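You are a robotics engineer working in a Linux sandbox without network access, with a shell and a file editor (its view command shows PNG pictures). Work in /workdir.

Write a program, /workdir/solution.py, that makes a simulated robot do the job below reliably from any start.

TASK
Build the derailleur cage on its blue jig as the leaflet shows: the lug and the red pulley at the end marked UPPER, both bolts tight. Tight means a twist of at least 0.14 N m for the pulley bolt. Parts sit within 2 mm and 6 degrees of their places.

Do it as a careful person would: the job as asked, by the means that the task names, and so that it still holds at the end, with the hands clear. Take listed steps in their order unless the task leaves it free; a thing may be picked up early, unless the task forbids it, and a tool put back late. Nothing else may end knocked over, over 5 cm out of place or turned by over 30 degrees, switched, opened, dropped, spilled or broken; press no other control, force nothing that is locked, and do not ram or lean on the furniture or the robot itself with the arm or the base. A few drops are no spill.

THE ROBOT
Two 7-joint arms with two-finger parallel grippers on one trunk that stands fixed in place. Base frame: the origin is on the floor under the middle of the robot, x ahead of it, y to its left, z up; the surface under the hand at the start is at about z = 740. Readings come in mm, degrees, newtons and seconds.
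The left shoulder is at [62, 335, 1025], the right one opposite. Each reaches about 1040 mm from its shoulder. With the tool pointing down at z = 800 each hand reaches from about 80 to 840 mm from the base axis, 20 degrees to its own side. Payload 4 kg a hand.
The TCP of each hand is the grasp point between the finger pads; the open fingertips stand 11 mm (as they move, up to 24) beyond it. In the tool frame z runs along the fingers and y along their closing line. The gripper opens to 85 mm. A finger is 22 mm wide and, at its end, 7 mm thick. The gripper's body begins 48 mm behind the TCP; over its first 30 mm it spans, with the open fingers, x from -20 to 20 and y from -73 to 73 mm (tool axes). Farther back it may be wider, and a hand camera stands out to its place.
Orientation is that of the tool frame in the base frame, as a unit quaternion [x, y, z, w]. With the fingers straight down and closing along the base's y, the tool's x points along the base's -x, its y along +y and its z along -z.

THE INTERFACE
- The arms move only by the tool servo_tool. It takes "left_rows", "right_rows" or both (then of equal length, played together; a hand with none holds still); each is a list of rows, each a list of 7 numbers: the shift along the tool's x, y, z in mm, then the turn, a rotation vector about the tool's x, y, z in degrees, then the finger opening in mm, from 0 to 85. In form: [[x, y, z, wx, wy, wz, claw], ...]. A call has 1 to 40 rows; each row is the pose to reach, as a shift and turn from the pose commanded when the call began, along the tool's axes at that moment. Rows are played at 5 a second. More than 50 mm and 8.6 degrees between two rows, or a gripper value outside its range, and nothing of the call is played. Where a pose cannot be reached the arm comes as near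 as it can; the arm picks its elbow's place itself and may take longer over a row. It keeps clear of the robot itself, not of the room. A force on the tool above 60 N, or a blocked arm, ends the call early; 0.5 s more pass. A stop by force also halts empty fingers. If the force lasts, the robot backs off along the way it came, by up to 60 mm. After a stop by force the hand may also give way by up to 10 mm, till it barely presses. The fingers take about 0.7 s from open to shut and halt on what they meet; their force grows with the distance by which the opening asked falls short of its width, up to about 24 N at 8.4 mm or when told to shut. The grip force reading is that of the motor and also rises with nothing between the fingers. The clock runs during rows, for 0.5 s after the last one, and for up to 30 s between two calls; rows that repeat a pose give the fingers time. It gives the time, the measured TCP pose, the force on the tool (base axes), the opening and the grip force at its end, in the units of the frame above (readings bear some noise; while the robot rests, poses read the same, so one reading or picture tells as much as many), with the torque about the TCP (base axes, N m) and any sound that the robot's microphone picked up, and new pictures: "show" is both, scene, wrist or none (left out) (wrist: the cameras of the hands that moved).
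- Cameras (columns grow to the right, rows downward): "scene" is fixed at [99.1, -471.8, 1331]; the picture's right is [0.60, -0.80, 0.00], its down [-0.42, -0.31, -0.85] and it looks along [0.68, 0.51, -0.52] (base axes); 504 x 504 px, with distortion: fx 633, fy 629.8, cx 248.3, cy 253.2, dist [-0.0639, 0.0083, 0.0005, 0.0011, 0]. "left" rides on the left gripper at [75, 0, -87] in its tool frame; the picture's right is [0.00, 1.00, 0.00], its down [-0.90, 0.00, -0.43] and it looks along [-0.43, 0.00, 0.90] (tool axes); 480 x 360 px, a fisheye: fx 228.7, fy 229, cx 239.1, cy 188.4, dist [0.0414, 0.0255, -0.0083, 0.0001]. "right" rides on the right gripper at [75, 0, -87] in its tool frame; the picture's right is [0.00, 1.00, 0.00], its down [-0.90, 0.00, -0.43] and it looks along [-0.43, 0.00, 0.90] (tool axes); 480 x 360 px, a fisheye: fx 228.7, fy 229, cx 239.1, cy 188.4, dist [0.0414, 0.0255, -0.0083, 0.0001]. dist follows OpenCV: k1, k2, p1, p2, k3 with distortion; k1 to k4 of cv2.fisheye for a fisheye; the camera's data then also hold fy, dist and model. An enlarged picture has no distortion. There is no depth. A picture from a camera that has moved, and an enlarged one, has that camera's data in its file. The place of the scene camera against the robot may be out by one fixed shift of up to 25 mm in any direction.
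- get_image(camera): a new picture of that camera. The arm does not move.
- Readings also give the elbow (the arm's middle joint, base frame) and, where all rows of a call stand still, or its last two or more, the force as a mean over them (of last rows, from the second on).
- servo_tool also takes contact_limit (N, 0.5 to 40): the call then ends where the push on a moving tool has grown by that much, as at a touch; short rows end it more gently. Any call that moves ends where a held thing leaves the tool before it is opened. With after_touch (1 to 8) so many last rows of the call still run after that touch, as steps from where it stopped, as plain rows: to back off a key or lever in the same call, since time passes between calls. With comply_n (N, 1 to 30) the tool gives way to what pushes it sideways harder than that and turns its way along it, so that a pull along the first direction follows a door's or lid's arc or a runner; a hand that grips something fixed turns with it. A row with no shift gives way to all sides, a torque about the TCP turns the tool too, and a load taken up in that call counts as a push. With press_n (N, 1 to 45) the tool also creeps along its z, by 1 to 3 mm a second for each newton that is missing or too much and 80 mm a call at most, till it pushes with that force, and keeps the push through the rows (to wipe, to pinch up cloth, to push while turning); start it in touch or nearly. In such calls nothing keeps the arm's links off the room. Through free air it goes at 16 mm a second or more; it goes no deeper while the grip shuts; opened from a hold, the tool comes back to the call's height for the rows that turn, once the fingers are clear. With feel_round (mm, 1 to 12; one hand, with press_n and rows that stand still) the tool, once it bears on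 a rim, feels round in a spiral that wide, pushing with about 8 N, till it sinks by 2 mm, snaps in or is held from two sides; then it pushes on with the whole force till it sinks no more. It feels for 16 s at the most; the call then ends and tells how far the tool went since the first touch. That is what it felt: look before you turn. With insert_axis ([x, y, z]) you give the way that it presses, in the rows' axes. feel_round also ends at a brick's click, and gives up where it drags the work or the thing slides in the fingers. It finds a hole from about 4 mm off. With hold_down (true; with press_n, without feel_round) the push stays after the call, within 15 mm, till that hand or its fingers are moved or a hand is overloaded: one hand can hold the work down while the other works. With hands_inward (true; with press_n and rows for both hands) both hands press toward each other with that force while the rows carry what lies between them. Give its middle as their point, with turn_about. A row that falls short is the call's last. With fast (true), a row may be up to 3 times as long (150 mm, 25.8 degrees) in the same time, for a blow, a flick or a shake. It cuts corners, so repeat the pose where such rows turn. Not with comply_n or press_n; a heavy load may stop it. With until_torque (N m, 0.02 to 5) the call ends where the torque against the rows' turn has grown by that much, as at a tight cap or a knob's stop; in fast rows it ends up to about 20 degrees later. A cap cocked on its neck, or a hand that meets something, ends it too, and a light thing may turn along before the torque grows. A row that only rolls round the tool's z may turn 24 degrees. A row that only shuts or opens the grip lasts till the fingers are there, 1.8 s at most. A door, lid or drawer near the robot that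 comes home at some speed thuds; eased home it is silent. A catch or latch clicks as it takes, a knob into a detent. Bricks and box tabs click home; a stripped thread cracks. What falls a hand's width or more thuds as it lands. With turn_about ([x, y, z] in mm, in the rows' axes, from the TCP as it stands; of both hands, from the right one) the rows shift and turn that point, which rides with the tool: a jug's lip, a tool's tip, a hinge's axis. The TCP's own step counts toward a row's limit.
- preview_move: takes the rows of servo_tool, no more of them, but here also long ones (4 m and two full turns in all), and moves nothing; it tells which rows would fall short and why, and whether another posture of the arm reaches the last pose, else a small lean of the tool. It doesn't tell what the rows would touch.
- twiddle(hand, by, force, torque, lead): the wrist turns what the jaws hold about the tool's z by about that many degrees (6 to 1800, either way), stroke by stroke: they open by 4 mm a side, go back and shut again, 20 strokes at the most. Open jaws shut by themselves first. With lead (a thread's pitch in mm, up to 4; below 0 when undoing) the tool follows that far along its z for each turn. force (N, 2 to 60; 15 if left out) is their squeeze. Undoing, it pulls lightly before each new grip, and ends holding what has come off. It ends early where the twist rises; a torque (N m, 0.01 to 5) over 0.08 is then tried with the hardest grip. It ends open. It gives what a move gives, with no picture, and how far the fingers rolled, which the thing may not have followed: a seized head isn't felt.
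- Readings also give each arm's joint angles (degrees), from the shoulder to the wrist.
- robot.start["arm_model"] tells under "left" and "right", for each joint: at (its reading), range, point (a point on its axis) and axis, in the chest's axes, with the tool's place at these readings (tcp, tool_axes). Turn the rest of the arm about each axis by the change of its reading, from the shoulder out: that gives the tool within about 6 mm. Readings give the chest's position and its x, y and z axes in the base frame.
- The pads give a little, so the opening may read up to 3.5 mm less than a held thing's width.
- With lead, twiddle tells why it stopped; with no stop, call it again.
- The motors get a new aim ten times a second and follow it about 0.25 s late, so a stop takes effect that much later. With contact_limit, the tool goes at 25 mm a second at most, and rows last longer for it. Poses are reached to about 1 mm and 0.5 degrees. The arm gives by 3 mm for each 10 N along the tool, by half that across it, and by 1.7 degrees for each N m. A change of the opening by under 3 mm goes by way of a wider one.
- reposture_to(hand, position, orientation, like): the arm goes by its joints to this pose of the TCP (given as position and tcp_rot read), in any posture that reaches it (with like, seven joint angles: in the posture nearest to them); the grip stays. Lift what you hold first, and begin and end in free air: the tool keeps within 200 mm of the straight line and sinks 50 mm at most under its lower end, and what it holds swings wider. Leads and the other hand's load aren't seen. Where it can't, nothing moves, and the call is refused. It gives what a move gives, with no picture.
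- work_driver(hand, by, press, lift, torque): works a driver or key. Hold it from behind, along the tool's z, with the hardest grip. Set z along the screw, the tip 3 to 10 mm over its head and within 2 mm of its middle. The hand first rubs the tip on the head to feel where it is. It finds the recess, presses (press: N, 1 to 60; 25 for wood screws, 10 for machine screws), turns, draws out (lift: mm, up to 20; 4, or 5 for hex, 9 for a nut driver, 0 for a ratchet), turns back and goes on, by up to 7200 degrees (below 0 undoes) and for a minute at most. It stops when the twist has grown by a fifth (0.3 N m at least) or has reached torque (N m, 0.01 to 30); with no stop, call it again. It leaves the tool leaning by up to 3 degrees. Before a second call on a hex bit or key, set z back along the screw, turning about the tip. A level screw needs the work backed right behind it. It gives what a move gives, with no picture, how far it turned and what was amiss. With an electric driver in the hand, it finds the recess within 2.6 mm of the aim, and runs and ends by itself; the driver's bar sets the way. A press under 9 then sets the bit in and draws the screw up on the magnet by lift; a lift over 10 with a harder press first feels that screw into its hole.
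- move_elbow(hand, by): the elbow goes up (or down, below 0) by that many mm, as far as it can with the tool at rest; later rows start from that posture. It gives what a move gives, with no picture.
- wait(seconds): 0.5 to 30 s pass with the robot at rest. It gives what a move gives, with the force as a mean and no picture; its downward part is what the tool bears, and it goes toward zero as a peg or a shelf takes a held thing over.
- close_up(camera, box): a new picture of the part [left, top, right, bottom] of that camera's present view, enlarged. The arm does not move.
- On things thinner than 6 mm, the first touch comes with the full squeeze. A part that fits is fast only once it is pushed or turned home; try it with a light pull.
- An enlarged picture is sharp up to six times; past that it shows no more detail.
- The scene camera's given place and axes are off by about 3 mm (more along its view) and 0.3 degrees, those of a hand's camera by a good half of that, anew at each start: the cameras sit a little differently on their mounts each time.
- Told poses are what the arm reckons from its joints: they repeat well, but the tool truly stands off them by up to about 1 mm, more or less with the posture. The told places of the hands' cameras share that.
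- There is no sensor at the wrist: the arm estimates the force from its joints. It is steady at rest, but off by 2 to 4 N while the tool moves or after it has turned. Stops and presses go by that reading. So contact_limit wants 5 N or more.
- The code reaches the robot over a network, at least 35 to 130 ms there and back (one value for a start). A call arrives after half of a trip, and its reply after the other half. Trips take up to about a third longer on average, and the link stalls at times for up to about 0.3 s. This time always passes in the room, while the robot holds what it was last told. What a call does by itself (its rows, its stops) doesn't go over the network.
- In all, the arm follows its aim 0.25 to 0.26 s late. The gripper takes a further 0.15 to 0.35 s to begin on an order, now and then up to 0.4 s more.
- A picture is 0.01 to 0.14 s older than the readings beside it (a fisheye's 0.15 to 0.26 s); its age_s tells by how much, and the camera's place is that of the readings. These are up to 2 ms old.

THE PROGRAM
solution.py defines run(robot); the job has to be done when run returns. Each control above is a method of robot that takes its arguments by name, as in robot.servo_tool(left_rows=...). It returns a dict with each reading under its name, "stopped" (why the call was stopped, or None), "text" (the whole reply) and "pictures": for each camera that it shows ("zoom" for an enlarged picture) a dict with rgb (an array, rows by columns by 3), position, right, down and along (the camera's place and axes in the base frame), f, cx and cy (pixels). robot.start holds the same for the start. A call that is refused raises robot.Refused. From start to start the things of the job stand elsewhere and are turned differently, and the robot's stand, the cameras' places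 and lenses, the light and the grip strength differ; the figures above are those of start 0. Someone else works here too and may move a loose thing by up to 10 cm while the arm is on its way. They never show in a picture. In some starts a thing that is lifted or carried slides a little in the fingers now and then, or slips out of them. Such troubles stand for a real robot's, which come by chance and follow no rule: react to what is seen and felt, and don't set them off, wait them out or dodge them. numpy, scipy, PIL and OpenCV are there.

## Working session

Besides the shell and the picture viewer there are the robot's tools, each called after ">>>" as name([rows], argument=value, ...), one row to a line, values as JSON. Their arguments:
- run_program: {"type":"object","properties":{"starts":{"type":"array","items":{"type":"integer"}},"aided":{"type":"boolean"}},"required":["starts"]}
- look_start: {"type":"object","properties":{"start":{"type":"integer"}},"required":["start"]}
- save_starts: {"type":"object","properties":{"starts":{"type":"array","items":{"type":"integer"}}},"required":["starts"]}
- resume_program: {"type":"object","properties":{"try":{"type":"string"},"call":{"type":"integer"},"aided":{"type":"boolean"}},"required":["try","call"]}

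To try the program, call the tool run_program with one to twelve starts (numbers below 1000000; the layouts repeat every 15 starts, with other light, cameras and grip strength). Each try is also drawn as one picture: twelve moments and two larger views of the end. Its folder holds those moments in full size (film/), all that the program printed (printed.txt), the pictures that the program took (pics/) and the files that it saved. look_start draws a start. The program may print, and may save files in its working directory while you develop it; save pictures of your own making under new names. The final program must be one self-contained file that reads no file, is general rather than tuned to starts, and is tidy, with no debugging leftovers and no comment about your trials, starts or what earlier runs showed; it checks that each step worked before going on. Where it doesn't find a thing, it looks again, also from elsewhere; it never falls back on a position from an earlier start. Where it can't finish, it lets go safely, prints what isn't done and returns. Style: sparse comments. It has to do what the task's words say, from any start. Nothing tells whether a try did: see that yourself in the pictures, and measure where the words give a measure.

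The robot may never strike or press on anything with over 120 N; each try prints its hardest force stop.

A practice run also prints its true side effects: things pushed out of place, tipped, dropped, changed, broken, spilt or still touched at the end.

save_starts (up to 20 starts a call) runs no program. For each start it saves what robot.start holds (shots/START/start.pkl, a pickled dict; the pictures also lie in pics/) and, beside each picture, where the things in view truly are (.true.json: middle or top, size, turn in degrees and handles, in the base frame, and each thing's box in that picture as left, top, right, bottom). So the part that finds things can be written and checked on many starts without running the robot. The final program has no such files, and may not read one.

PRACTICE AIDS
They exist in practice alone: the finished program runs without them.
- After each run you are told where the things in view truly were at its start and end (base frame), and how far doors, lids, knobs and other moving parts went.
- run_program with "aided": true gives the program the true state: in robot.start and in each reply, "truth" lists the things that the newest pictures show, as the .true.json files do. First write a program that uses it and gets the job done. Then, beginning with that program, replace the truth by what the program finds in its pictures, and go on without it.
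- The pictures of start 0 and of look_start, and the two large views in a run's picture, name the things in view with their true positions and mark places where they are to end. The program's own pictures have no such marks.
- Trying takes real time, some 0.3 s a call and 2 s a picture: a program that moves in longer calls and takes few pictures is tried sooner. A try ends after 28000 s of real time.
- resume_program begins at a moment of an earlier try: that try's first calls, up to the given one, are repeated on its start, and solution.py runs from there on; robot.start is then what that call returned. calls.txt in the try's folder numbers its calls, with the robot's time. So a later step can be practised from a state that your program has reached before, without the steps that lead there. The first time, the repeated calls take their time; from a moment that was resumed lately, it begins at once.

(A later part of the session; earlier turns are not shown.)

```bash
cd /workdir && cat src/g_plan.py src/h_cell.py
```

```text
# ---------------------------------------------------------------- choosing grips and routes

UPPER_ARM, FOREARM, WRIST, FULL_REACH = 420., 315., 309.5, 727.
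LEANS, OFFSETS = (-35, -30, -25, -20, -10, 0, 5, 10, 15, 20, 25, 30, 40, 50, 58), (0, -4, 4, -7.5, 7.5, -9.2, 9.2)
HOVER = 30.


def strain(arm, pose):
    """How awkward a pose is for the arm with its elbow up; infinite where it is out of reach."""
    way = pose.p - WRIST * pose.axis - arm.shoulder
    reach = norm(way)
    if not 300 < reach < FULL_REACH:
        return np.inf
    dip = np.degrees(np.arccos((reach ** 2 + FOREARM ** 2 - UPPER_ARM ** 2) / (2 * reach * FOREARM)))
    wrist = (rot(heading(way) * EZ) @ rot((tilt_of(way / reach) + dip) * EY)).T @ pose.R
    roll, bend, twist = abs(heading(wrist[:, 2])), tilt_of(wrist[:, 2]), abs(heading(wrist[2]))
    if roll > 135 or not 13 < bend < 112 or twist > 148 or abs(arm.yaw_of(pose.R)) > 170:
        return np.inf
    excesses = ((reach - 600) / 400, (reach - 705) / 25, (25 - bend) / 10, (roll - 70) / 60, (twist - 115) / 30,
                (-arm.side * heading(way) - 48) / 8)
    return twist / 300 + np.maximum(excesses, 0).sum()


def within_reach(arm, pose):
    way = pose.p - WRIST * pose.axis - arm.shoulder
    excess = norm(way[:2]) - np.sqrt(max((FULL_REACH - 1) ** 2 - way[2] ** 2, 0))
    return pose.shifted(-max(excess, 0) * level(heading(way)))


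def grid(*axes):
    return np.stack(np.meshgrid(*axes), -1).reshape(-1, len(axes)).astype(float)


def mirrored(points):
    return np.vstack([points, points * np.r_[1, -1, np.ones(points.shape[1] - 2)]])


def tip_points(opening, width):
    across = np.linspace(-11, 11, 7)
    return mirrored(np.vstack([grid(across, width / 2 + 1.5, tip_length(width)),
                               grid(across, opening / 2 + vec(2, 7), tip_length(opening))]))


@lru_cache(None)
def hand_points(opening):
    """Rows of a point on the hand behind the fingertips and the room that it wants."""
    half, tip = opening / 2, tip_length(opening)
    fingers = [grid(across, half + out, tip - back, 1.5 + back / 6) for back in (5.5, 10, 16, 26)
               for across, out in (((-11, 11), vec(2, 7)), ((-7, 0, 7), 10 + back / 4))]
    return mirrored(np.vstack([
        *fingers, grid((-16, 16), (half + 5, half + 24), tip - 40, 8), grid((-20, 20), (25, half + 36), -36, 12),
        grid((-21, 21), (12, 36, half / 2 + 52), -58, 14), grid((50, 78, 105), (0, 24), (-74, -102, -130), 14),
        grid((-38, 0, 38), (15, 44), (-85, -120, -170, -230, -300), 14), grid(-65, (0, 28), (-110, -150), 14),
        grid(85, (15, 45), (-160, -210), 14)]))


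def freedom(solids, poses, points):
    """The least share of its wanted room that a point has in any of these poses."""
    return (clearance(solids, [pose(points[:, :3]) for pose in poses]) / points[:, 3]).min()


def crowding(share):
    return 6 * max(1 - share, 0) ** 2 if share > .3 else np.inf


def hidden(solids, hand, point):
    camera = hand @ CAMERA_MOUNT
    across, down, _ = unit(camera.local(point))
    sight = point + np.outer(np.arange(8, 130, 6), unit(camera.p - point))
    return abs(across) > .7 or not -.6 < down < .42 or clearance(solids, sight).min() < 2.5


def way_out(grasp):
    """Upward, as far as the open fingers allow."""
    return unit(EZ - grasp.R[2, 1] * grasp.R[:, 1])


def cheapest(options, surcharge):
    """The least total of (cost, option) pairs, working out surcharges only while they can still win."""
    best = np.inf, None
    for cost, option in sorted(options, key=lambda entry: entry[0]):
        if cost >= best[0]:
            break
        extra, result = surcharge(*option)
        if cost + extra < best[0]:
            best = cost + extra, result
    return best


Plan = namedtuple('Plan', 'arm grasp drop opening shallow')


def plan_transfer(bench, arms, part, frames, target, yaws, under):
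    """The cheapest grip that takes one of the frames on the part to upright at the target, and its cost.

    The fingers close along the frame's y. `yaws` gives for each frame the yaws that it may end at."""
    kind = part.kind
    solids, least = bench.solids(without=part), -.3 * kind.solids[0].half[2]
    at_part, at_target = ([s for s in solids if s.distance(p) < 260] for p in (part.pose.p, target))

    def grip(lean, offset):
        sin, cos = level(lean)[1::-1]
        depth = min((under - 11 * abs(sin) - offset * sin) / cos, 8 if kind.is_large else 5)
        bite = depth - 7 * abs(sin) * (kind.teeth > 0)
        return Pose(-tool_axes(0, lean) @ (offset, 0, tip_length(kind.width) - depth), tool_axes(0, lean)), bite

    def weakness(bite):
        return min(max(2.5 - bite, 0) ** 1.7, 1.9 if kind is SHIELD else 6) + .026 * max(6 - bite, 0) ** 2

    def tightness(near, pose, opening):
        tips = clearance(near, pose(tip_points(opening, kind.width)) + 2.2 * EZ).min() / 2.4
        room = min(tips, freedom(near, [pose, pose.shifted(HOVER * way_out(pose))], hand_points(opening)))
        return crowding(room) + sum(norm(old.p - pose.p) < 20 and norm(old.R - pose.R) < .3 for old in bench.failed_poses)

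    @lru_cache(None)
    def drop(arm, lean, offset, ends):
        poses = [Pose(target, rot(yaw * EZ)) @ grips[lean, offset][0] for yaw in ends]
        return cheapest([(strain(arm, pose.shifted(HOVER * EZ)), [pose]) for pose in poses],
                        lambda pose: (tightness(at_target, pose, kind.width + 5), pose))

    def pick(arm, lean, offset, frame, ends, opening):
        cost, end = drop(arm, lean, offset, ends)
        if end is None:
            return cost, None
        grasp, bite = Pose(part.pose.p, frame) @ grips[lean, offset][0], grips[lean, offset][1]
        backs = np.arange(0, bite - least, .3)
        tips = grasp(tip_points(opening, kind.width)) - backs[:, None, None] * grasp.axis
        free = backs[clearance(at_part, tips, 3.).min(1) > .2]
        if len(free) == 0:
            return np.inf, None
        grasp, bite = grasp.shifted(-free[0] * grasp.axis), bite - free[0]
        cost += tightness(at_part, grasp, opening) + 2 * hidden(at_part, grasp.shifted(HOVER * EZ), part.pose.p)
        shallow = free[0] > 0 and bite < 1.5
        # The flat ends of the fingers ride over a thin part on the floor; only their lower corners get hold of it.
        if shallow and kind is SHIELD:
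            cost += 4 * (offset * grasp.R[2, 0] > -1.5) + 2 * (abs(offset) < 9) + 2 * (abs(grasp.R[2, 0]) > .45)
        return cost + weakness(bite) - weakness(bite + free[0]), Plan(arm, grasp, end, opening, shallow)

    grips = {(lean, offset): grip(lean, offset) for lean in LEANS for offset in OFFSETS[:1 if kind.teeth else None]}
    options = []
    for arm, (frame, ends), lean in product(arms, zip(frames, yaws), LEANS):
        hover = (Pose(part.pose.p, frame) @ grips[lean, 0][0]).shifted(HOVER * EZ)
        slant = tilt_of(-hover.axis)
        cost = strain(arm, hover) if slant < 63 else np.inf
        cost += abs(lean - 12) / 40 + max(slant - 25, 0) / 40 + 2 * abs(hover.R[2, 1]) + .4 * arm.parked
        cost += min(norm(hover.R - arm.aim.R) + gap(hover.p, arm.aim.p) / 100, .7)
        for offset, spare in product(OFFSETS, (8, 4)):
            bite = grips.get((lean, offset), (None, least))[1]
            if bite > least:
                options.append((cost + (offset / 10) ** 2 + weakness(bite) + .6 * (spare < 8),
                                (arm, lean, offset, frame, ends, kind.width + spare)))
    return cheapest(options, pick)


def grip_yaws(kind):
    if kind.is_plate:
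        return 0, 180
    return tuple(np.arange(90, 450, 180 / kind.teeth if kind.teeth else 15))


def plan_fitting(bench, arms, part, seat):
    kind, yaws = part.kind, grip_yaws(part.kind)
    if kind is INNER:
        yaws = sorted(yaws, key=lambda yaw: abs(wrap(part.pose.yaw + yaw - seat.yaw)))
    ends = [tuple(seat.yaw + vec(*([yaw] if kind is OUTER else yaws))) for yaw in yaws]
    under = kind.under + 4.7 * (kind is BOLT and tilt_of(part.pose.axis) > 45)
    return plan_transfer(bench, arms, part, [part.pose.R @ rot(yaw * EZ) for yaw in yaws], seat.p, ends, under)


def plan_laying(bench, arms, part):
    """Takes an awkward part to a free spot, where it falls flat; a bolt crosswise."""
    kind, tilt = part.kind, tilt_of(part.pose.axis)
    frames = [levelled(part.pose.R) @ rot(yaw * EZ) for yaw in grip_yaws(kind)]
    if kind is BOLT and tilt > 150:
        frames = [frame @ rot(turn * EY) for frame in frames for turn in (58, -58)]
    elif not kind.is_plate and tilt > 10:
        turn = 0 if kind is BOLT else max(tilt - 35, 0)
        frames = [rot(heading(part.pose.axis) * EZ) @ rot(turn * EY) @ rot(yaw * EZ) for yaw in (0, 180)]
    ends = [(-85, 85) if kind is BOLT else (-90, -45, 0, 45, 90)] * len(frames)
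    height = part.pose.p[2] - part.bottom + 7
    return plan_transfer(bench, arms, part, frames, bench.free_spot() + height * EZ, ends, height - .3)


def plan_dragging(bench, arms, part):
    """An arm, a pose that sets its shut fingertips on the part, and the shift that draws that into the open."""
    solids, body = bench.solids(without=part), part.kind.solids[0]

    def room(points, floor):
        walls = [solid for solid in solids if solid.rim()[:, 2].max() > floor + 2]
        return clearance(walls, np.maximum(points, (-np.inf, -np.inf, floor + 2)), 20.).min()

    def surcharge(arm, pose, shift):
        poses = [pose.shifted(t * shift) for t in (0, .2, .5, 1)] + [pose.shifted(shift + HOVER * EZ)]
        tips = room(np.vstack([pose(tip_points(0, 0)) for pose in poses]), part.bottom) / 3
        return crowding(min(tips, freedom(solids, poses, hand_points(0)))), (arm, pose, shift)

    hull, ways, options = part.pose(part.kind.hull), [], []
    for yaw, length in product(part.pose.yaw + np.arange(0, 360, 30), (25, 45, 70)):
        shift = length * level(yaw)
        floor = min(bench.floor_at(part.pose.p + shift), part.bottom)
        rooms = [room(hull + t * shift, part.bottom) for t in np.linspace(0, 1, 8)]
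        if min(rooms) > min(rooms[0], 0) - 1:
            ways.append((length / 50 - room(hull + shift + (floor - part.bottom) * EZ, floor) / 4, shift))
    spots = [part.pose(share * (body.half[0] + body.radius) * level(yaw) + body.half[2] * EZ)
             for share in (.1, .6) for yaw in range(0, 360, 180 if part.kind.is_plate else 90)]
    for arm, yaw, lean, spot in product(arms, range(-150, 151, 30), (-30, 15, 35, 55), spots):
        R = tool_axes(yaw, lean)
        pose = Pose(spot + 5 * EZ - R @ (-6 * np.sign(lean), 0, tip_length(0) - 5), R)
        cost = strain(arm, pose.shifted(HOVER * EZ)) + abs(lean) / 50 + gap(spot, part.pose.p) / 20
        options += [(cost + extra + strain(arm, pose.shifted(shift + HOVER * EZ)), (arm, pose, shift))
                    for extra, shift in sorted(ways, key=lambda way: way[0])[:6] if cost < np.inf]
    return cheapest(options, surcharge)[1]


def overhead(arm, point):
    return within_reach(arm, Pose(point + (tip_length(0) + HOVER) * EZ, tool_axes(heading(point - arm.shoulder))))


def side_look(bench, arm, hover, point, sideways=0):
    """A second pose, near the hover pose, from which the camera sees the point."""
    yaw, solids = arm.yaw_of(hover.R), bench.solids()
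    options = []
    for rank, turn in enumerate((90, -90, 180, 0) if sideways else (180, 130, -130, 90, -90, 0)):
        for rise in (25, 70):
            pose = within_reach(arm, hover.shifted(rise * EZ + (sideways or 55) * level(yaw + turn)))
            options.append((strain(arm, pose) + .3 * rank + rise / 50 - gap(pose.p, hover.p) / 20, [pose]))

    def surcharge(pose):
        room = min(freedom(solids, [pose], hand_points(30.)), clearance(solids, pose(tip_points(30, 0))).min() / 12)
        return crowding(room) + 10 * hidden(solids, pose, point + 2 * EZ), pose
    return cheapest(options, surcharge)[1] or within_reach(arm, hover.shifted(70 * EZ))


def route(bench, arm, goal, opening, load):
    """Up, across at the lowest clear height, and down."""
    hand, solids = hand_points(round(opening)), bench.solids()
    outer = np.vstack([tip_points(opening, 0), *load])
    points = np.vstack([hand, np.c_[outer, np.full(len(outer), 2.)]])
    far = gap(arm.aim.p, goal.p) > 90
    wide = np.c_[points[:, :3], np.maximum(points[:, 3], 14 if far else 5)]
    options = []
    for rise, back in product(np.arange(0, 280, 20), (0, 50)):
        height = max(arm.aim.p[2], goal.p[2], (TABLE + 85) * far) + rise
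        corners = [Pose(at_height(end.p - back * unit(end.p - arm.shoulder), height), end.R) for end in (arm.aim, goal)]
        poses = [within_reach(arm, pose) for pose in arm.path(corners + [goal], 12)]
        across = [pose for pose in poses if pose.p[2] > height - .1]
        share = min(freedom(solids, poses, points), freedom(solids, across, wide))
        options.append((share, [within_reach(arm, pose) for pose in arm.path(corners + [goal], 30)[:-1]] + [goal]))
        if share > min(1., freedom(solids, [arm.aim, goal], points)) - .1:
            break
    return best_of(options)[1]


# ---------------------------------------------------------------- moving about and looking around

FREE_AIR = TABLE + 200
STATIONS = (((-130, 70), (-20, -60)), ((-70, 15), (-70, -125)), ((0, 60), (-140, -90)), ((-50, 70), (-90, -80)),
            ((-140, 20), (-10, -70)))


class Cell:
    """The robot at its bench."""

    def __init__(self, robot):
        self.arms = [Arm(robot, name) for name in ('left', 'right')]
        self.bench = self.plan = None
        self.last_seen, self.mistaken, self.stations, self.stowing_yaw = {}, [], cycle(STATIONS), 0.

    def other(self, arm):
        return self.arms[arm is self.arms[0]]

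    def nearest_arm(self, point, bias):
        """The bias favours the arm that is at work already."""
        return min(self.arms, key=lambda arm: gap(arm.shoulder, point) + bias * arm.parked)

    def travel(self, arm, goal, claw=None, alone=True):
        if alone:
            self.park(self.other(arm))
        if arm.twisted and not arm.held and gap(arm.aim.p, goal.p) > 90 and goal.p[2] < FREE_AIR:
            self.travel(arm, overhead(arm, at_height((3 * arm.aim.p + arm.shoulder) / 4, FREE_AIR)), alone=False)
        claw = arm.claw if claw is None else claw
        load = [arm.held.pose(arm.held.kind.hull[::3])] if arm.held else []
        poses = route(self.bench, arm, goal, max(claw, arm.opening), load)
        arm.parked = False
        if claw > arm.claw + 12 and arm.aim.p[2] < TABLE + 110:
            arm.move(*poses[:len(poses) // 2 + 1])
            poses = poses[len(poses) // 2:]
        if not arm.move(*poses, claw=claw, settle=2) and not arm.move(goal, settle=2, contact_limit=12):
            raise Trouble(f'the {arm.name} hand did not get where it was sent')
        if arm.twisted and not arm.held and goal.p[2] >= FREE_AIR:
            arm.untwist()

    def park(self, arm):
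        if not arm.parked:
            self.travel(arm, Pose((400, self.bench.jig.p[1] - 45 + 435 * arm.side, 1010), tool_axes(0)), alone=False)
            arm.parked = True

    def find_bench(self):
        for arm in self.arms:
            arm.calibrate()
        for x, y, lean in ((520, 200, 30), (560, 150, 22), (480, 260, 28)):
            views = []
            for arm in self.arms:
                arm.move(Pose((x, y * arm.side, 1010), tool_axes(0, lean)), settle=2)
                if arm.twisted:
                    arm.untwist()
                if not arm.calibrated:
                    arm.calibrate()
                views.append(arm.look())
            keep('bench', views=views)  #D
            self.bench = recognise_bench(views)
            if self.bench:
                return
        raise Trouble('the jig and its trays are not in sight')

    def survey(self, centre, kinds):
        """Looks from two stations for parts of these kinds around a place."""
        bench, centre = self.bench, at_height(centre, TABLE + 10)
        arm = self.nearest_arm(centre, 40)
        small = not all(kind.is_large for kind in kinds)
        stations = []
        for x, y in next(self.stations):
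            poses = [Pose(centre + (x, y * arm.side, 290) - R @ CAMERA_MOUNT.p, R)
                     for R in (tool_axes(0, lean) for lean in (25, 15, 5))]
            poses = [within_reach(arm, pose) for pose in poses]
            self.travel(arm, min(poses, key=lambda pose: max(strain(arm, pose), 2)), WIDE_OPEN)
            tiles = grid((-115, 0, 115), (-115, 0, 115), 0) if small else []
            stations.append([arm.zoom(centre, 170 if small else 140)] + [arm.zoom(centre + tile, 75) for tile in tiles])
        bench.loose = [part for part in bench.loose if part.kind not in kinds or gap(part.pose.p, centre) > 200]
        keep('survey', stations=stations, kinds=[k.name for k in kinds], centre=centre)  #D
        for part in inventory(bench, stations, {kind: bench.missing(kind) for kind in kinds}, self.mistaken):
            bench.loose = [old for old in bench.loose if gap(old.pose.p, part.pose.p) > 5] + [part]
            judge('found', part)  #D
        return [views[0] for views in stations]

    def take_stock(self):
        bench = self.bench
        views = self.survey(bench.plate_tray.p, [INNER, OUTER])
        bench.plate_tray = fit_slab(views, tray_outline, bench.plate_tray)
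        views = self.survey(bench.parts_tray((30, 15, 0)), [PURPLE, RED, SHIELD, BUSH, BOLT])
        bench.parts_tray = fit_slab(views, tray_outline, bench.parts_tray)
        bench.place_fixtures()

    def find(self, kind):
        """The loose parts of a kind; where none is known, it looks until it has one."""
        bench = self.bench
        home = bench.plate_tray if kind.is_plate else bench.parts_tray
        places = [self.last_seen.get(kind, home((60, 15, 0))), bench.jig((0, -50, 0)), bench.jig((0, 110, 0)),
                  home((60, 15, 0)), home((-130, 30, 0)), home((0, 130 * np.sign(home.p[1] - bench.jig.p[1]), 0)),
                  2 * bench.jig.p - home.p]
        for count, place in enumerate(places[:1] + 2 * places):
            if any(part.kind is kind for part in bench.loose):
                break
            if count > len(places):
                self.mistaken = []
            self.survey(place, [kind])
        return [part for part in bench.loose if part.kind is kind]

    def inspect(self, arm, hover, kind, guess, claw, sideways=0):
        """The part's pose, seen from beside the hover pose and from there; None where it is not there."""
        views = []
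        for pose in (side_look(self.bench, arm, hover, guess.p, sideways), hover):
            self.travel(arm, pose, claw)
            views.append(arm.zoom(guess.p, kind.reach + 12))
        score, pose = triangulate(self.bench, views, kind, guess, 7)
        note('inspect', kind.name, pose.p - guess.p, tilt_of(pose.axis), score)  #D
        keep('inspect', views=views, kind=kind.name, guess=guess, fit=pose, score=score)  #D
        return pose if score > LIKELY - .07 else None

    def measure(self, arm, outline, guess, radius, spots=((0, 0, 0),), floor=5.):
        """The pose of something level, from enlarged pictures of some spots on it."""
        views = [arm.zoom(guess(spot), radius) for spot in spots]
        shifts = [slide_search(view, outline, [guess], 5, floor)[0] for view in views]
        pose = guess.shifted(np.mean([found.p - guess.p for _, found in shifts], 0))
        pose, share = fit_pose(colour_sights(views), outline, pose, (3, 3, .01, .01, .01, 2), (1.6, 1., .5, .3, .25))
        note('measure', pose.p, pose.p - guess.p, pose.yaw, np.array([s for s, _ in shifts]), share)  #D
        keep('measure', views=views, outline=outline.__name__, guess=guess, fit=pose)  #D
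        return pose if best_of(shifts)[0] > .3 + floor / 50 else None
```

```bash
cd /workdir && cat src/i_fit.py src/l_main.py src/z_debug.py
```

```text
# ---------------------------------------------------------------- fitting one part

# Heights above the middle of the outer plate: where the part sits, first bears on a rim, and is let go.
# Set down `aside` of its place, it bears on something at the height `touch`.
Step = namedtuple('Step', 'kind end seat rim release aside touch', defaults=(0, 0))
UPPER, LOWER = 1, -1
STEPS = [Step(OUTER, 0, 0, 7.5, 0, 4.5, 7.5),
         *(Step(SHIELD, end, 2.35, 13.35, 6.5) for end in (UPPER, LOWER)),
         *(Step(BUSH, end, 5.7, 15, 7.6) for end in (UPPER, LOWER)),
         *(Step(kind, end, 5.7, 10.7, 5.2, 6, 15) for kind, end in ((RED, UPPER), (PURPLE, LOWER))),
         *(Step(SHIELD, end, 9, 13.35, 10.6, 3.5, 13.35) for end in (UPPER, LOWER)),
         Step(INNER, 0, 11.4, 14, 10.6, 4.5, 14),
         *(Step(BOLT, end, 20.5, 25.2, 20.3, -7 * end, 24.9) for end in (UPPER, LOWER))]


def describe(step):
    return step.kind.name + {UPPER: ' at UPPER', LOWER: ' at LOWER', 0: ''}[step.end]


def spiral(pitch, yaw):
    """The middle twice, then two rings around it."""
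    rings = [(1, (0, 180, 60, 240, 120, 300)), (1.9, (0, 180, 30, 210, 330, 150, 60, 240, 300, 120, 90, 270))]
    return [0 * EZ] * 2 + [pitch * radius * level(yaw + turn) for radius, turns in rings for turn in turns]


def by_faces(arm, kind):
    """A leaning plate is squeezed upright and ends flat between the pads."""
    return kind is INNER and 1.6 < arm.opening < 4.5


def holds(arm, kind):
    return kind.width - 3.6 < arm.opening < kind.width + 2 or by_faces(arm, kind)


def lose(cell, kind, place, why):
    cell.last_seen[kind] = place
    raise Trouble(f'the {kind.name} {why}')


def check_hold(cell, arm):
    held = arm.held
    if not holds(arm, held.kind):
        arm.held = None
        lose(cell, held.kind, (cell.last_seen[held.kind] + arm.pose.p) / 2, 'is no longer in the fingers')
    cell.last_seen[held.kind] = arm.pose(held.pose.p)


def drag(cell, part):
    """Draws a part into the open under the shut fingertips; gives where it should be then."""
    plan = plan_dragging(cell.bench, cell.arms, part)
    if plan is None:
        return part.pose.p
    arm, pose, shift = plan
    note('drag', arm.name, pose.p, _yl(pose), shift)  #D
    cell.travel(arm, pose.shifted(shift + HOVER * EZ), 0.)
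    if arm.move(pose.shifted(shift + 5 * EZ), pose.shifted(5 * EZ), step=4, contact_limit=8):
        arm.shift(-10 * EZ, step=1.5, contact_limit=6, pressing=True)
        arm.shift(shift, step=3, press_n=6, insert_axis=(-arm.aim.R[2]).tolist())
    note('dragged', arm.pose.p - pose.p, arm.force)  #D
    arm.move(pose.shifted(shift + 5 * EZ), pose.shifted(shift + HOVER * EZ), step=6)
    return part.pose.p + shift


def choose(cell, parts, seat):
    """The handiest of these parts, its plan, and whether that leads straight to the seat."""
    plans = [(*plan_fitting(cell.bench, cell.arms, part, seat), part) for part in parts]
    direct = min(cost for cost, _, _ in plans) < 12
    if not direct:
        plans = [(*plan_laying(cell.bench, cell.arms, part), part) for part in parts]
    cost, plan, part = min(plans, key=lambda entry: entry[0])
    if plan is None:
        cell.bench.loose = [other for other in cell.bench.loose if other not in parts]
        lose(cell, part.kind, drag(cell, part), 'lay where the fingers could not take it')
    cell.plan = plan
    note('plan', part.kind.name, part.pose.p, direct, cost, show_plan(plan, part))  #D
    return part, plan, direct


def approach(cell, kind, seat):
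    """Brings an open hand over a part and makes sure of how that lies."""
    parts = cell.find(kind)
    if not parts:
        raise Stuck(f'no {kind.name} was found')
    part, plan, direct = choose(cell, parts, seat)
    for _ in range(3):
        arm, hover = plan.arm, plan.grasp.shifted(HOVER * way_out(plan.grasp))
        pose = cell.inspect(arm, hover, kind, part.pose, plan.opening, 110 if kind is BOLT else 65 * kind.is_plate)
        if pose is None:
            cell.bench.loose.remove(part)
            cell.mistaken.append(part)
            lose(cell, kind, part.pose.p, 'is not where it was seen')
        part.pose = pose
        judge('pre', part)  #D
        part, plan, direct = choose(cell, [part], seat)
        if plan.arm is arm and norm(plan.grasp.R - hover.R) < .45:
            return part, plan, direct
    cell.travel(plan.arm, plan.grasp.shifted(HOVER * way_out(plan.grasp)), plan.opening)
    return part, plan, direct


def pick(cell, part, plan):
    arm, kind, out = plan.arm, part.kind, way_out(plan.grasp)
    arm.move(plan.grasp.shifted(20 * out), claw=plan.opening)
    for _ in range(2):
        if arm.move(plan.grasp, step=3, contact_limit=8):
            break
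    arrived, held = (arm.pose.p - plan.grasp.p) @ out < 1.8, arm.pose.inverse() @ part.pose
    if arrived and plan.shallow:
        arm.move(plan.grasp.shifted(-4.2 * EZ), step=2, pressing=True)
        arm.grip(*kind.width + vec(4, .8, -3, -3), 0)
    elif arrived:
        arm.grip(0, 0)
    note('gripped', arm.opening, arm.force, arm.pose.p - plan.grasp.p, held.p)  #D
    if by_faces(arm, kind):
        held = arm.pose.inverse() @ Pose(at_height(part.pose.p, part.bottom + 13), tipping(part.pose, 90) @ part.pose.R)
    if not holds(arm, kind):
        arm.grip(plan.opening, plan.opening)
    arm.shift(HOVER * (EZ if holds(arm, kind) else out), step=7)
    if not holds(arm, kind):
        raise Trouble(f'the fingers missed the {kind.name}')
    cell.bench.loose.remove(part)
    cell.last_seen[kind] = part.pose.p
    arm.held = Part(kind, Pose(held.p * (1, 0, 1), held.R))


def look_in_hand(cell, arm):
    """Measures anew how the part sits in the fingers."""
    check_hold(cell, arm)
    kind, held = arm.held.kind, arm.held.pose
    view = arm.zoom(arm.pose(held.p), kind.reach + 10)
    # Reckoned as the hand stood at the pick, where the part's height is known.
    view.hand, view.pose = cell.plan.grasp, cell.plan.grasp @ arm.lens.pose
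    pivots = (0, -15, 15, -30, 30, -50, 50) if kind in (SHIELD, BUSH) else (0,)
    found = slide_search(view, kind.outline, [view.hand @ Pose(held.p, rot(a * EY) @ held.R) for a in pivots], 6, kind.contrast)
    score, pose = best_of([(score - .08 * (a != 0), pose) for a, (score, pose) in zip(pivots, found)])
    pose = fit_part([view], kind, pose, (4, 4, .3, 2, 2, 3) if kind.is_large else (4, 4, .05, .3, .3, 3))
    score = agreement([view], kind, pose)
    note('in hand', (view.hand.inverse() @ pose).p, (view.hand.inverse() @ pose).p - held.p, tilt_of(pose.axis), score)  #D
    keep('hand', views=[view], kind=kind.name, guess=view.hand @ held, fit=pose, score=score)  #D
    judge('hand', Part(kind, arm.pose @ view.hand.inverse() @ pose))  #D
    if score > .35:
        arm.held.pose = view.hand.inverse() @ pose


def let_go(cell, arm):
    """Opens the fingers and draws them off the part; gives the part as it was left."""
    part, arm.held = Part(arm.held.kind, arm.load), None
    arm.grip(*[part.kind.width + 5] * 3)
    arm.shift(HOVER * way_out(arm.aim), step=8)
    cell.last_seen[part.kind] = part.pose.p
    return part


def lay_down(cell, arm, R):
    held, spot = arm.held, cell.bench.free_spot()
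    if by_faces(arm, held.kind):
        rolled = [tipping(Pose(R=R) @ held.pose, 55) @ R for R in (tool_axes(yaw, 10) for yaw in range(-90, 91, 30))]
        R = min(rolled, key=lambda R: strain(arm, Pose(spot + HOVER * EZ, R)))
    pose = Pose(spot - R @ held.pose.p, R)
    lowest = pose(np.vstack([held.pose(held.kind.hull), tip_points(held.kind.width, 0)]))[:, 2].min()
    pose = pose.shifted((TABLE - lowest) * EZ)
    cell.travel(arm, pose.shifted(20 * EZ))
    check_hold(cell, arm)
    arm.move(pose, step=3, contact_limit=8, pressing=True)
    part = let_go(cell, arm)
    cell.survey(part.pose.p, [part.kind])


def locate_seat(cell, arm, step, hover):
    """Looks at the pins or posts that the held part goes onto."""
    bench, rise = cell.bench, (JIG_SEAT + 1.5) * EZ
    base, posts = bench.jig.shifted(rise), dict.fromkeys([step.end] if step.end else [LOWER, UPPER])
    for lift, sideways in ((0, 65 * step.kind.is_plate), (30, 90), (60, 0)):
        cell.travel(arm, side_look(bench, arm, hover.shifted(lift * EZ), base((step.end * POST_X, 0, POST_TOP)), sideways))
        check_hold(cell, arm)
        if step.kind is OUTER:
            jig = cell.measure(arm, jig_top_outline, bench.jig, 22, [(x, 0, JIG_SEAT) for x in (0, -POST_X, POST_X)])
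            if jig:
                bench.jig = jig
                bench.place_fixtures()
                return jig.shifted(rise)
            continue
        for end in posts:
            posts[end] = posts[end] or cell.measure(arm, post_mouth, Pose(base((end * POST_X, 0, POST_TOP))), 13)
        if all(posts.values()):
            yaw = base.yaw if step.end else heading(posts[UPPER].p - posts[LOWER].p)
            return Pose(np.mean([post.p for post in posts.values()], 0) - POST_TOP * EZ, rot(yaw * EZ))
    raise Trouble(f'the place for the {describe(step)} is not in sight')


def righted(arm, base):
    """The attitude of the hand in which its part is level, and a plate in line with the base."""
    part = arm.aim @ arm.held.pose
    if arm.held.kind.is_plate:
        return rot((part.yaw + wrap(base.yaw - part.yaw, 180)) * EZ) @ arm.held.pose.R.T
    return tipping(part, 0) @ arm.aim.R


def gauge(arm, over, level_of_touch):
    """Sets the held part down lightly to learn how deep it sits in the fingers; tells whether it touched."""
    spare = 6 if arm.held.kind is BOLT else 2.5
    arm.move(over, step=5)
    arm.shift((level_of_touch - spare - 3 - arm.load.p[2]) * EZ, step=1, contact_limit=6, pressing=True)
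    rise = level_of_touch - arm.load.p[2]
    note('gauged', rise, arm.force)  #D
    if rise < spare + 1:
        arm.held.pose.p += min(rise, spare) * arm.pose.R[2]
    arm.shift(6 * EZ, step=3)
    return rise < spare + 1


def lower_onto(cell, arm, step, base):
    """Lowers the held part, trying a little to the side where it bears on a rim; tells whether it went on."""
    def at(height, offset=0):
        return Pose(base.p + height * EZ + offset - R @ arm.held.pose.p, R)
    R, kind = arm.aim.R, step.kind
    clear = max(step.rim, POST_TOP + kind.foot) + 7
    aside = step.aside * (base.R[:, 0] if kind.is_plate or kind is BOLT else R[:, 1])
    cell.travel(arm, at(clear + 3))
    for count, offset in enumerate(spiral(1.3, arm.yaw)):
        if count % 6 == 1 or count == 0:
            if count:
                arm.move(at(clear), step=4, settle=2)
            look_in_hand(cell, arm)
            R = righted(arm, base)
            if norm(R - arm.aim.R) > .3:
                raise Trouble(f'the {kind.name} has turned in the fingers')
            if step.aside and not any(gauge(arm, at(clear, way * aside), base.p[2] + step.touch) for way in (1, -1)):
                break
        arm.move(at(step.rim + 2.5, offset), step=4, contact_limit=10)
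        arm.move(at(step.release, offset), step=1.3, contact_limit=7, pressing=True)
        height = arm.load.p[2] - base.p[2]
        note('lowered', count, arm.load.p - base.p, step[2:5], arm.force, arm.opening)  #D
        if height < step.rim - min(2., (step.rim - max(step.seat, step.release)) / 2):
            return True
        check_hold(cell, arm)
        arm.shift(3 * EZ, step=3)
    arm.move(at(clear), step=4)
    return False


def tamp(arm, hover, top, opening):
    """Presses a part down with a fingertip on each side of its post."""
    corner = hover((8 * np.clip(10 * -hover.R[2, 0], -1, 1), 0, tip_length(opening)))
    arm.move(hover.shifted(top + 14 * EZ - corner), claw=opening, step=5, settle=2)
    arm.move(hover.shifted(top - 3 * EZ - corner), step=2, contact_limit=10, pressing=True)
    arm.shift(18 * EZ, step=6)


def on_seat(cell, arm, hover, step, seat, slack=2.5):
    """Checks from two sides whether the step's part is on its seat, and presses it down where it hangs above it."""
    bench, kind = cell.bench, step.kind
    sought = HEAD if kind is BOLT else kind, seat, kind.width + 5
    for tamped in (False, True):
        pose = (cell.inspect(arm, hover, *sought, 65 * kind.is_plate)
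                or cell.inspect(arm, overhead(arm, seat.p), *sought, 65))
        bench.fitted.pop(step, None)
        if pose is None or pose.p[2] < seat.p[2] - (7 if kind is BOLT else 4):
            return False
        judge('seated', Part(kind, pose))  #D
        bench.loose = [part for part in bench.loose if part.kind is not kind or gap(part.pose.p, pose.p) > 8]
        off, high, tilt = gap(pose.p, seat.p), pose.p[2] - seat.p[2], tilt_of(pose.axis)
        if off < slack and (high < 3.9 or kind is BOLT) and tilt < 12:
            bench.fitted[step] = Part(kind, Pose(seat.p, levelled(pose.R)))
            return True
        if tamped or kind is BOLT or off > 2 + tilt / 10:
            break
        tamp(arm, hover, seat.p + kind.foot * EZ, min(kind.width - 4, 11))
    bench.loose.append(Part(kind, pose))
    return False


def review(cell, steps):
    """After a mishap at the jig, looks from the top down which parts are still in their places."""
    bench, covered = cell.bench, set()
    for step in reversed(steps):
        ends = {step.end} if step.end else {UPPER, LOWER}
        if not ends & covered and (step in bench.fitted or step is steps[-1] and step.kind is not INNER):
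            seat = bench.fitted[step].pose if step in bench.fitted else bench.seat(step)
            arm = cell.nearest_arm(seat.p, 90)
            if not on_seat(cell, arm, overhead(arm, seat.p), step, seat, 6) and step is not steps[-1]:
                print(f'Setback: the {describe(step)} has come off.')
                cell.last_seen[step.kind] = seat.p
        if step in bench.fitted:
            covered |= ends


def place(cell, plan, step):
    arm = plan.arm
    for lift in (0, 15):
        base = locate_seat(cell, arm, step, plan.drop.shifted((HOVER + lift) * EZ))
        if lower_onto(cell, arm, step, base):
            seat = Pose(base.p + step.seat * EZ, let_go(cell, arm).pose.R)
            if on_seat(cell, arm, arm.aim, step, seat):
                return
            break
    raise Trouble(f'the {describe(step)} did not reach its seat')


def transfer(cell, step):
    rise = max(step.release - step.seat, 0) + (1.5 if step.kind is BOLT else .5)
    part, plan, direct = approach(cell, step.kind, cell.bench.seat(step).shifted(rise * EZ))
    pick(cell, part, plan)
    if direct and not by_faces(plan.arm, part.kind):
        place(cell, plan, step)
    else:
        lay_down(cell, plan.arm, plan.drop.R)


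def fit(cell, last):
    """Fits whatever is missing of the steps up to this one."""
    bench, steps, doubted = cell.bench, STEPS[:STEPS.index(last) + 1], []
    for _ in range(20):
        step = next((step for step in steps if step not in bench.fitted), None)
        if step is None:
            return
        try:
            for arm in cell.arms:
                if arm.held:
                    lay_down(cell, arm, tool_axes(arm.yaw, 0))
            if doubted:
                review(cell, doubted)
                doubted = []
            else:
                transfer(cell, step)
        except Trouble as trouble:
            print(f'Setback: {trouble}.')
            if cell.plan:
                bench.failed_poses.append(cell.plan.drop if cell.plan.arm.held else cell.plan.grasp)
            at_jig = not doubted and any(gap(arm.pose.p, bench.jig.p) < 130 for arm in cell.arms)
            doubted = [*(done for done in steps if done in bench.fitted), step] if at_jig else []
    raise Trouble(f'the {describe(last)} is not fitted yet')
# ---------------------------------------------------------------- the job

def square_up(cell):
    """Checks that the cage lies on the jig; a light pinch straightens it where it has turned on its pins."""
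    bench, plate = cell.bench, cell.bench.seated(INNER, 0)
    seat = Pose(plate.pose.p, bench.jig.R)
    plan = choose(cell, [plate], seat)[1]
    arm, hover = plan.arm, plan.drop.shifted(HOVER * EZ)
    for attempt in range(3):
        pose = cell.inspect(arm, hover, INNER, seat, 30, 65)
        if pose is None or norm(pose.p - seat.p) > 3.5 or tilt_of(pose.axis) > 6:
            raise Trouble('the cage is not seen to lie on its jig')
        judge('final', Part(INNER, pose))  #D
        if abs(wrap(pose.yaw - seat.yaw, 180)) < 1.2 + attempt / 2:
            return
        if arm.move(plan.drop.shifted(at_height(pose.p - seat.p, 0)), step=3, contact_limit=8):
            arm.grip(15, 15, 30, 30)
        arm.move(hover, step=8)
    raise Trouble('the cage lies askew on its jig')


def clear_hands(cell):
    for arm in cell.arms:
        if arm.held and arm.held.kind is DRIVER:
            return_driver(cell)
        elif arm.held:
            lay_down(cell, arm, tool_axes(arm.yaw))
    for arm in sorted(cell.arms, key=lambda arm: -arm.aim.p[2]):
        cell.park(arm)


def jobs():
    yield 'finding the jig', Cell.find_bench
    yield 'finding the parts', Cell.take_stock
    for step in STEPS:
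        yield f'fitting the {describe(step)}', fit, step
        if step.kind is BOLT:
            yield f'screwing in the {describe(step)}', run_in, step.end
    for step in STEPS[:-3:-1]:
        yield f'tightening the {describe(step)}', tighten, step.end
    yield 'putting the driver back', return_driver
    yield 'checking the cage', square_up


def succeeds(robot, action, *arguments):
    for _ in range(3):
        try:
            action(*arguments)
            return True
        except (Trouble, robot.Refused) as trouble:
            print(f'Setback: {trouble}.')
        except Stuck as stuck:
            print(f'Giving up: {stuck}.')
            break
    return False


def run(robot):
    robot = Counted(robot)  #D
    cell, waiting = Cell(robot), list(jobs())
    while waiting:
        name, action, *arguments = waiting[0]
        note('=====', name, _time.process_time())  #D
        if not succeeds(robot, action, cell, *arguments):
            break
        del waiting[0]
    undone = [name for name, *_ in waiting]
    if not succeeds(robot, clear_hands, cell):
        undone.append('drawing the hands back')
    print('Not done: ' + '; '.join(undone) + '.' if undone else 'The cage is built and both bolts are tight.')
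    quiet()  #D
import pickle as _pk, time as _time
np.set_printoptions(precision=2, suppress=True, linewidth=200)
_N = [0]; _ELB = [380]; _LOG = []
def note(*a):
    print(f'[{_N[0]}]', *[round(x, 2) if isinstance(x, float) else x for x in a], flush=True)
def keep(tag, **data):
    with open('keep.pkl', 'ab') as f: _pk.dump((_N[0], tag, _plain(data)), f)
def _plain(x):
    if isinstance(x, Pose): return ('Pose', x.p, x.R)
    if isinstance(x, View): return ('View', {k: _plain(v) for k, v in x.__dict__.items() if not k.startswith('_')})
    if isinstance(x, dict): return {k: _plain(v) for k, v in x.items()}
    if isinstance(x, list): return [_plain(v) for v in x]
    return x
def _filled(r):
    st = dict(r.start); st['pictures'] = dict(st.get('pictures') or {})
    for c in ('left', 'right', 'scene'):
        if c not in st['pictures']: st['pictures'][c] = r.get_image(camera=c)['pictures'][c]; _N[0] += 1
    return st
class Counted:
    def __init__(s, r):
        _ROBOT.append(s); s._r = r; s.start = _filled(r); s.Refused = r.Refused; s.truth = r.start.get('truth')
    def __getattr__(s, n):
        f = getattr(s._r, n)
        def call(**k):
            _N[0] += 1
            r = f(**k)
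            if 'left_elbow' in r and r['left_elbow'][1] > _ELB[0] + 15: _ELB[0] = r['left_elbow'][1]; note('elbow', r['left_elbow'], r['left_position'])
            if r.get('truth'): s.truth = r['truth']
            extra = [l for l in r['text'].split('\n') if not l.startswith(('time_s', 'left_', 'right_', 'chest', 'left joints', 'right joints')) and 'of its own' not in l and l.strip()]
            if extra and n not in ('preview_move', 'get_image'): note('  ' + n, ' | '.join(extra).replace('the force on the tool changed by as much as was asked; the commanded pose now lies on the row\'s line, as far along as the tool got', 'touch'))
            return r
        return call
def quiet(): print('.'+' '*2600+'.')

_ROBOT = []
_NM = {'dust shield': 'dust shield', 'pulley bush': 'bush', 'pulley bolt': 'bolt', 'upper pulley': 'red pulley', 'lower pulley': 'purple pulley', 'outer cage plate': 'outer plate', 'inner cage plate': 'inner plate', 'hex driver': 'driver'}
def judge(tag, part):
    T = [t for t in (_ROBOT[0].truth or []) if _NM.get(t['name']) == part.kind.name] if _ROBOT else []
    c = part.pose({'bolt': (0, 0, -4.5), 'outer plate': (4.4, -3, 5.5)}.get(part.kind.name, (0, 0, 0)))
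    if not T: return note('  ' + tag, part.kind.name, part.pose.p, round(tilt_of(part.pose.axis))) if tag == 'found' else None
    t = min(T, key=lambda t: norm(c - t['centre']))
    note('  T', tag, part.kind.name, t['centre'], 'err', np.round(c - t['centre'], 1), 'tilt', round(tilt_of(part.pose.axis)), t['tilt'], 'yaw', round(part.pose.yaw), t['yaw'])
def _yl(P): return round(Arm.yaw_of(P.R)), round(float(np.degrees(np.arcsin(P.R[2, 0]))))
def show_plan(plan, part): return f'{plan.arm.name} pick{_yl(plan.grasp)} drop{_yl(plan.drop)} local{np.round(plan.grasp.local(part.pose.p) - (0, 0, tip_length(part.kind.width)), 1)} open {plan.opening} {plan.shallow}'
def judge_bolts(arm, socket, *a):
    r = _ROBOT[0]; o = []
    if r.truth and not a:
        r.get_image(camera='left' if arm.name == 'right' else 'right')
        o = [(t['name'][:3], int(t['yaw']), t['tilt'], int(t['foot_top_z'][0])) for t in r.truth if t['name'] in ('outer cage plate', 'hex driver') or t['name'] == 'pulley bolt' and gap(t['centre'], socket) < 9]
    note('  turn', *a, np.round(arm.pose(arm.held.pose.p) - socket, 1), arm.force, *o)
```

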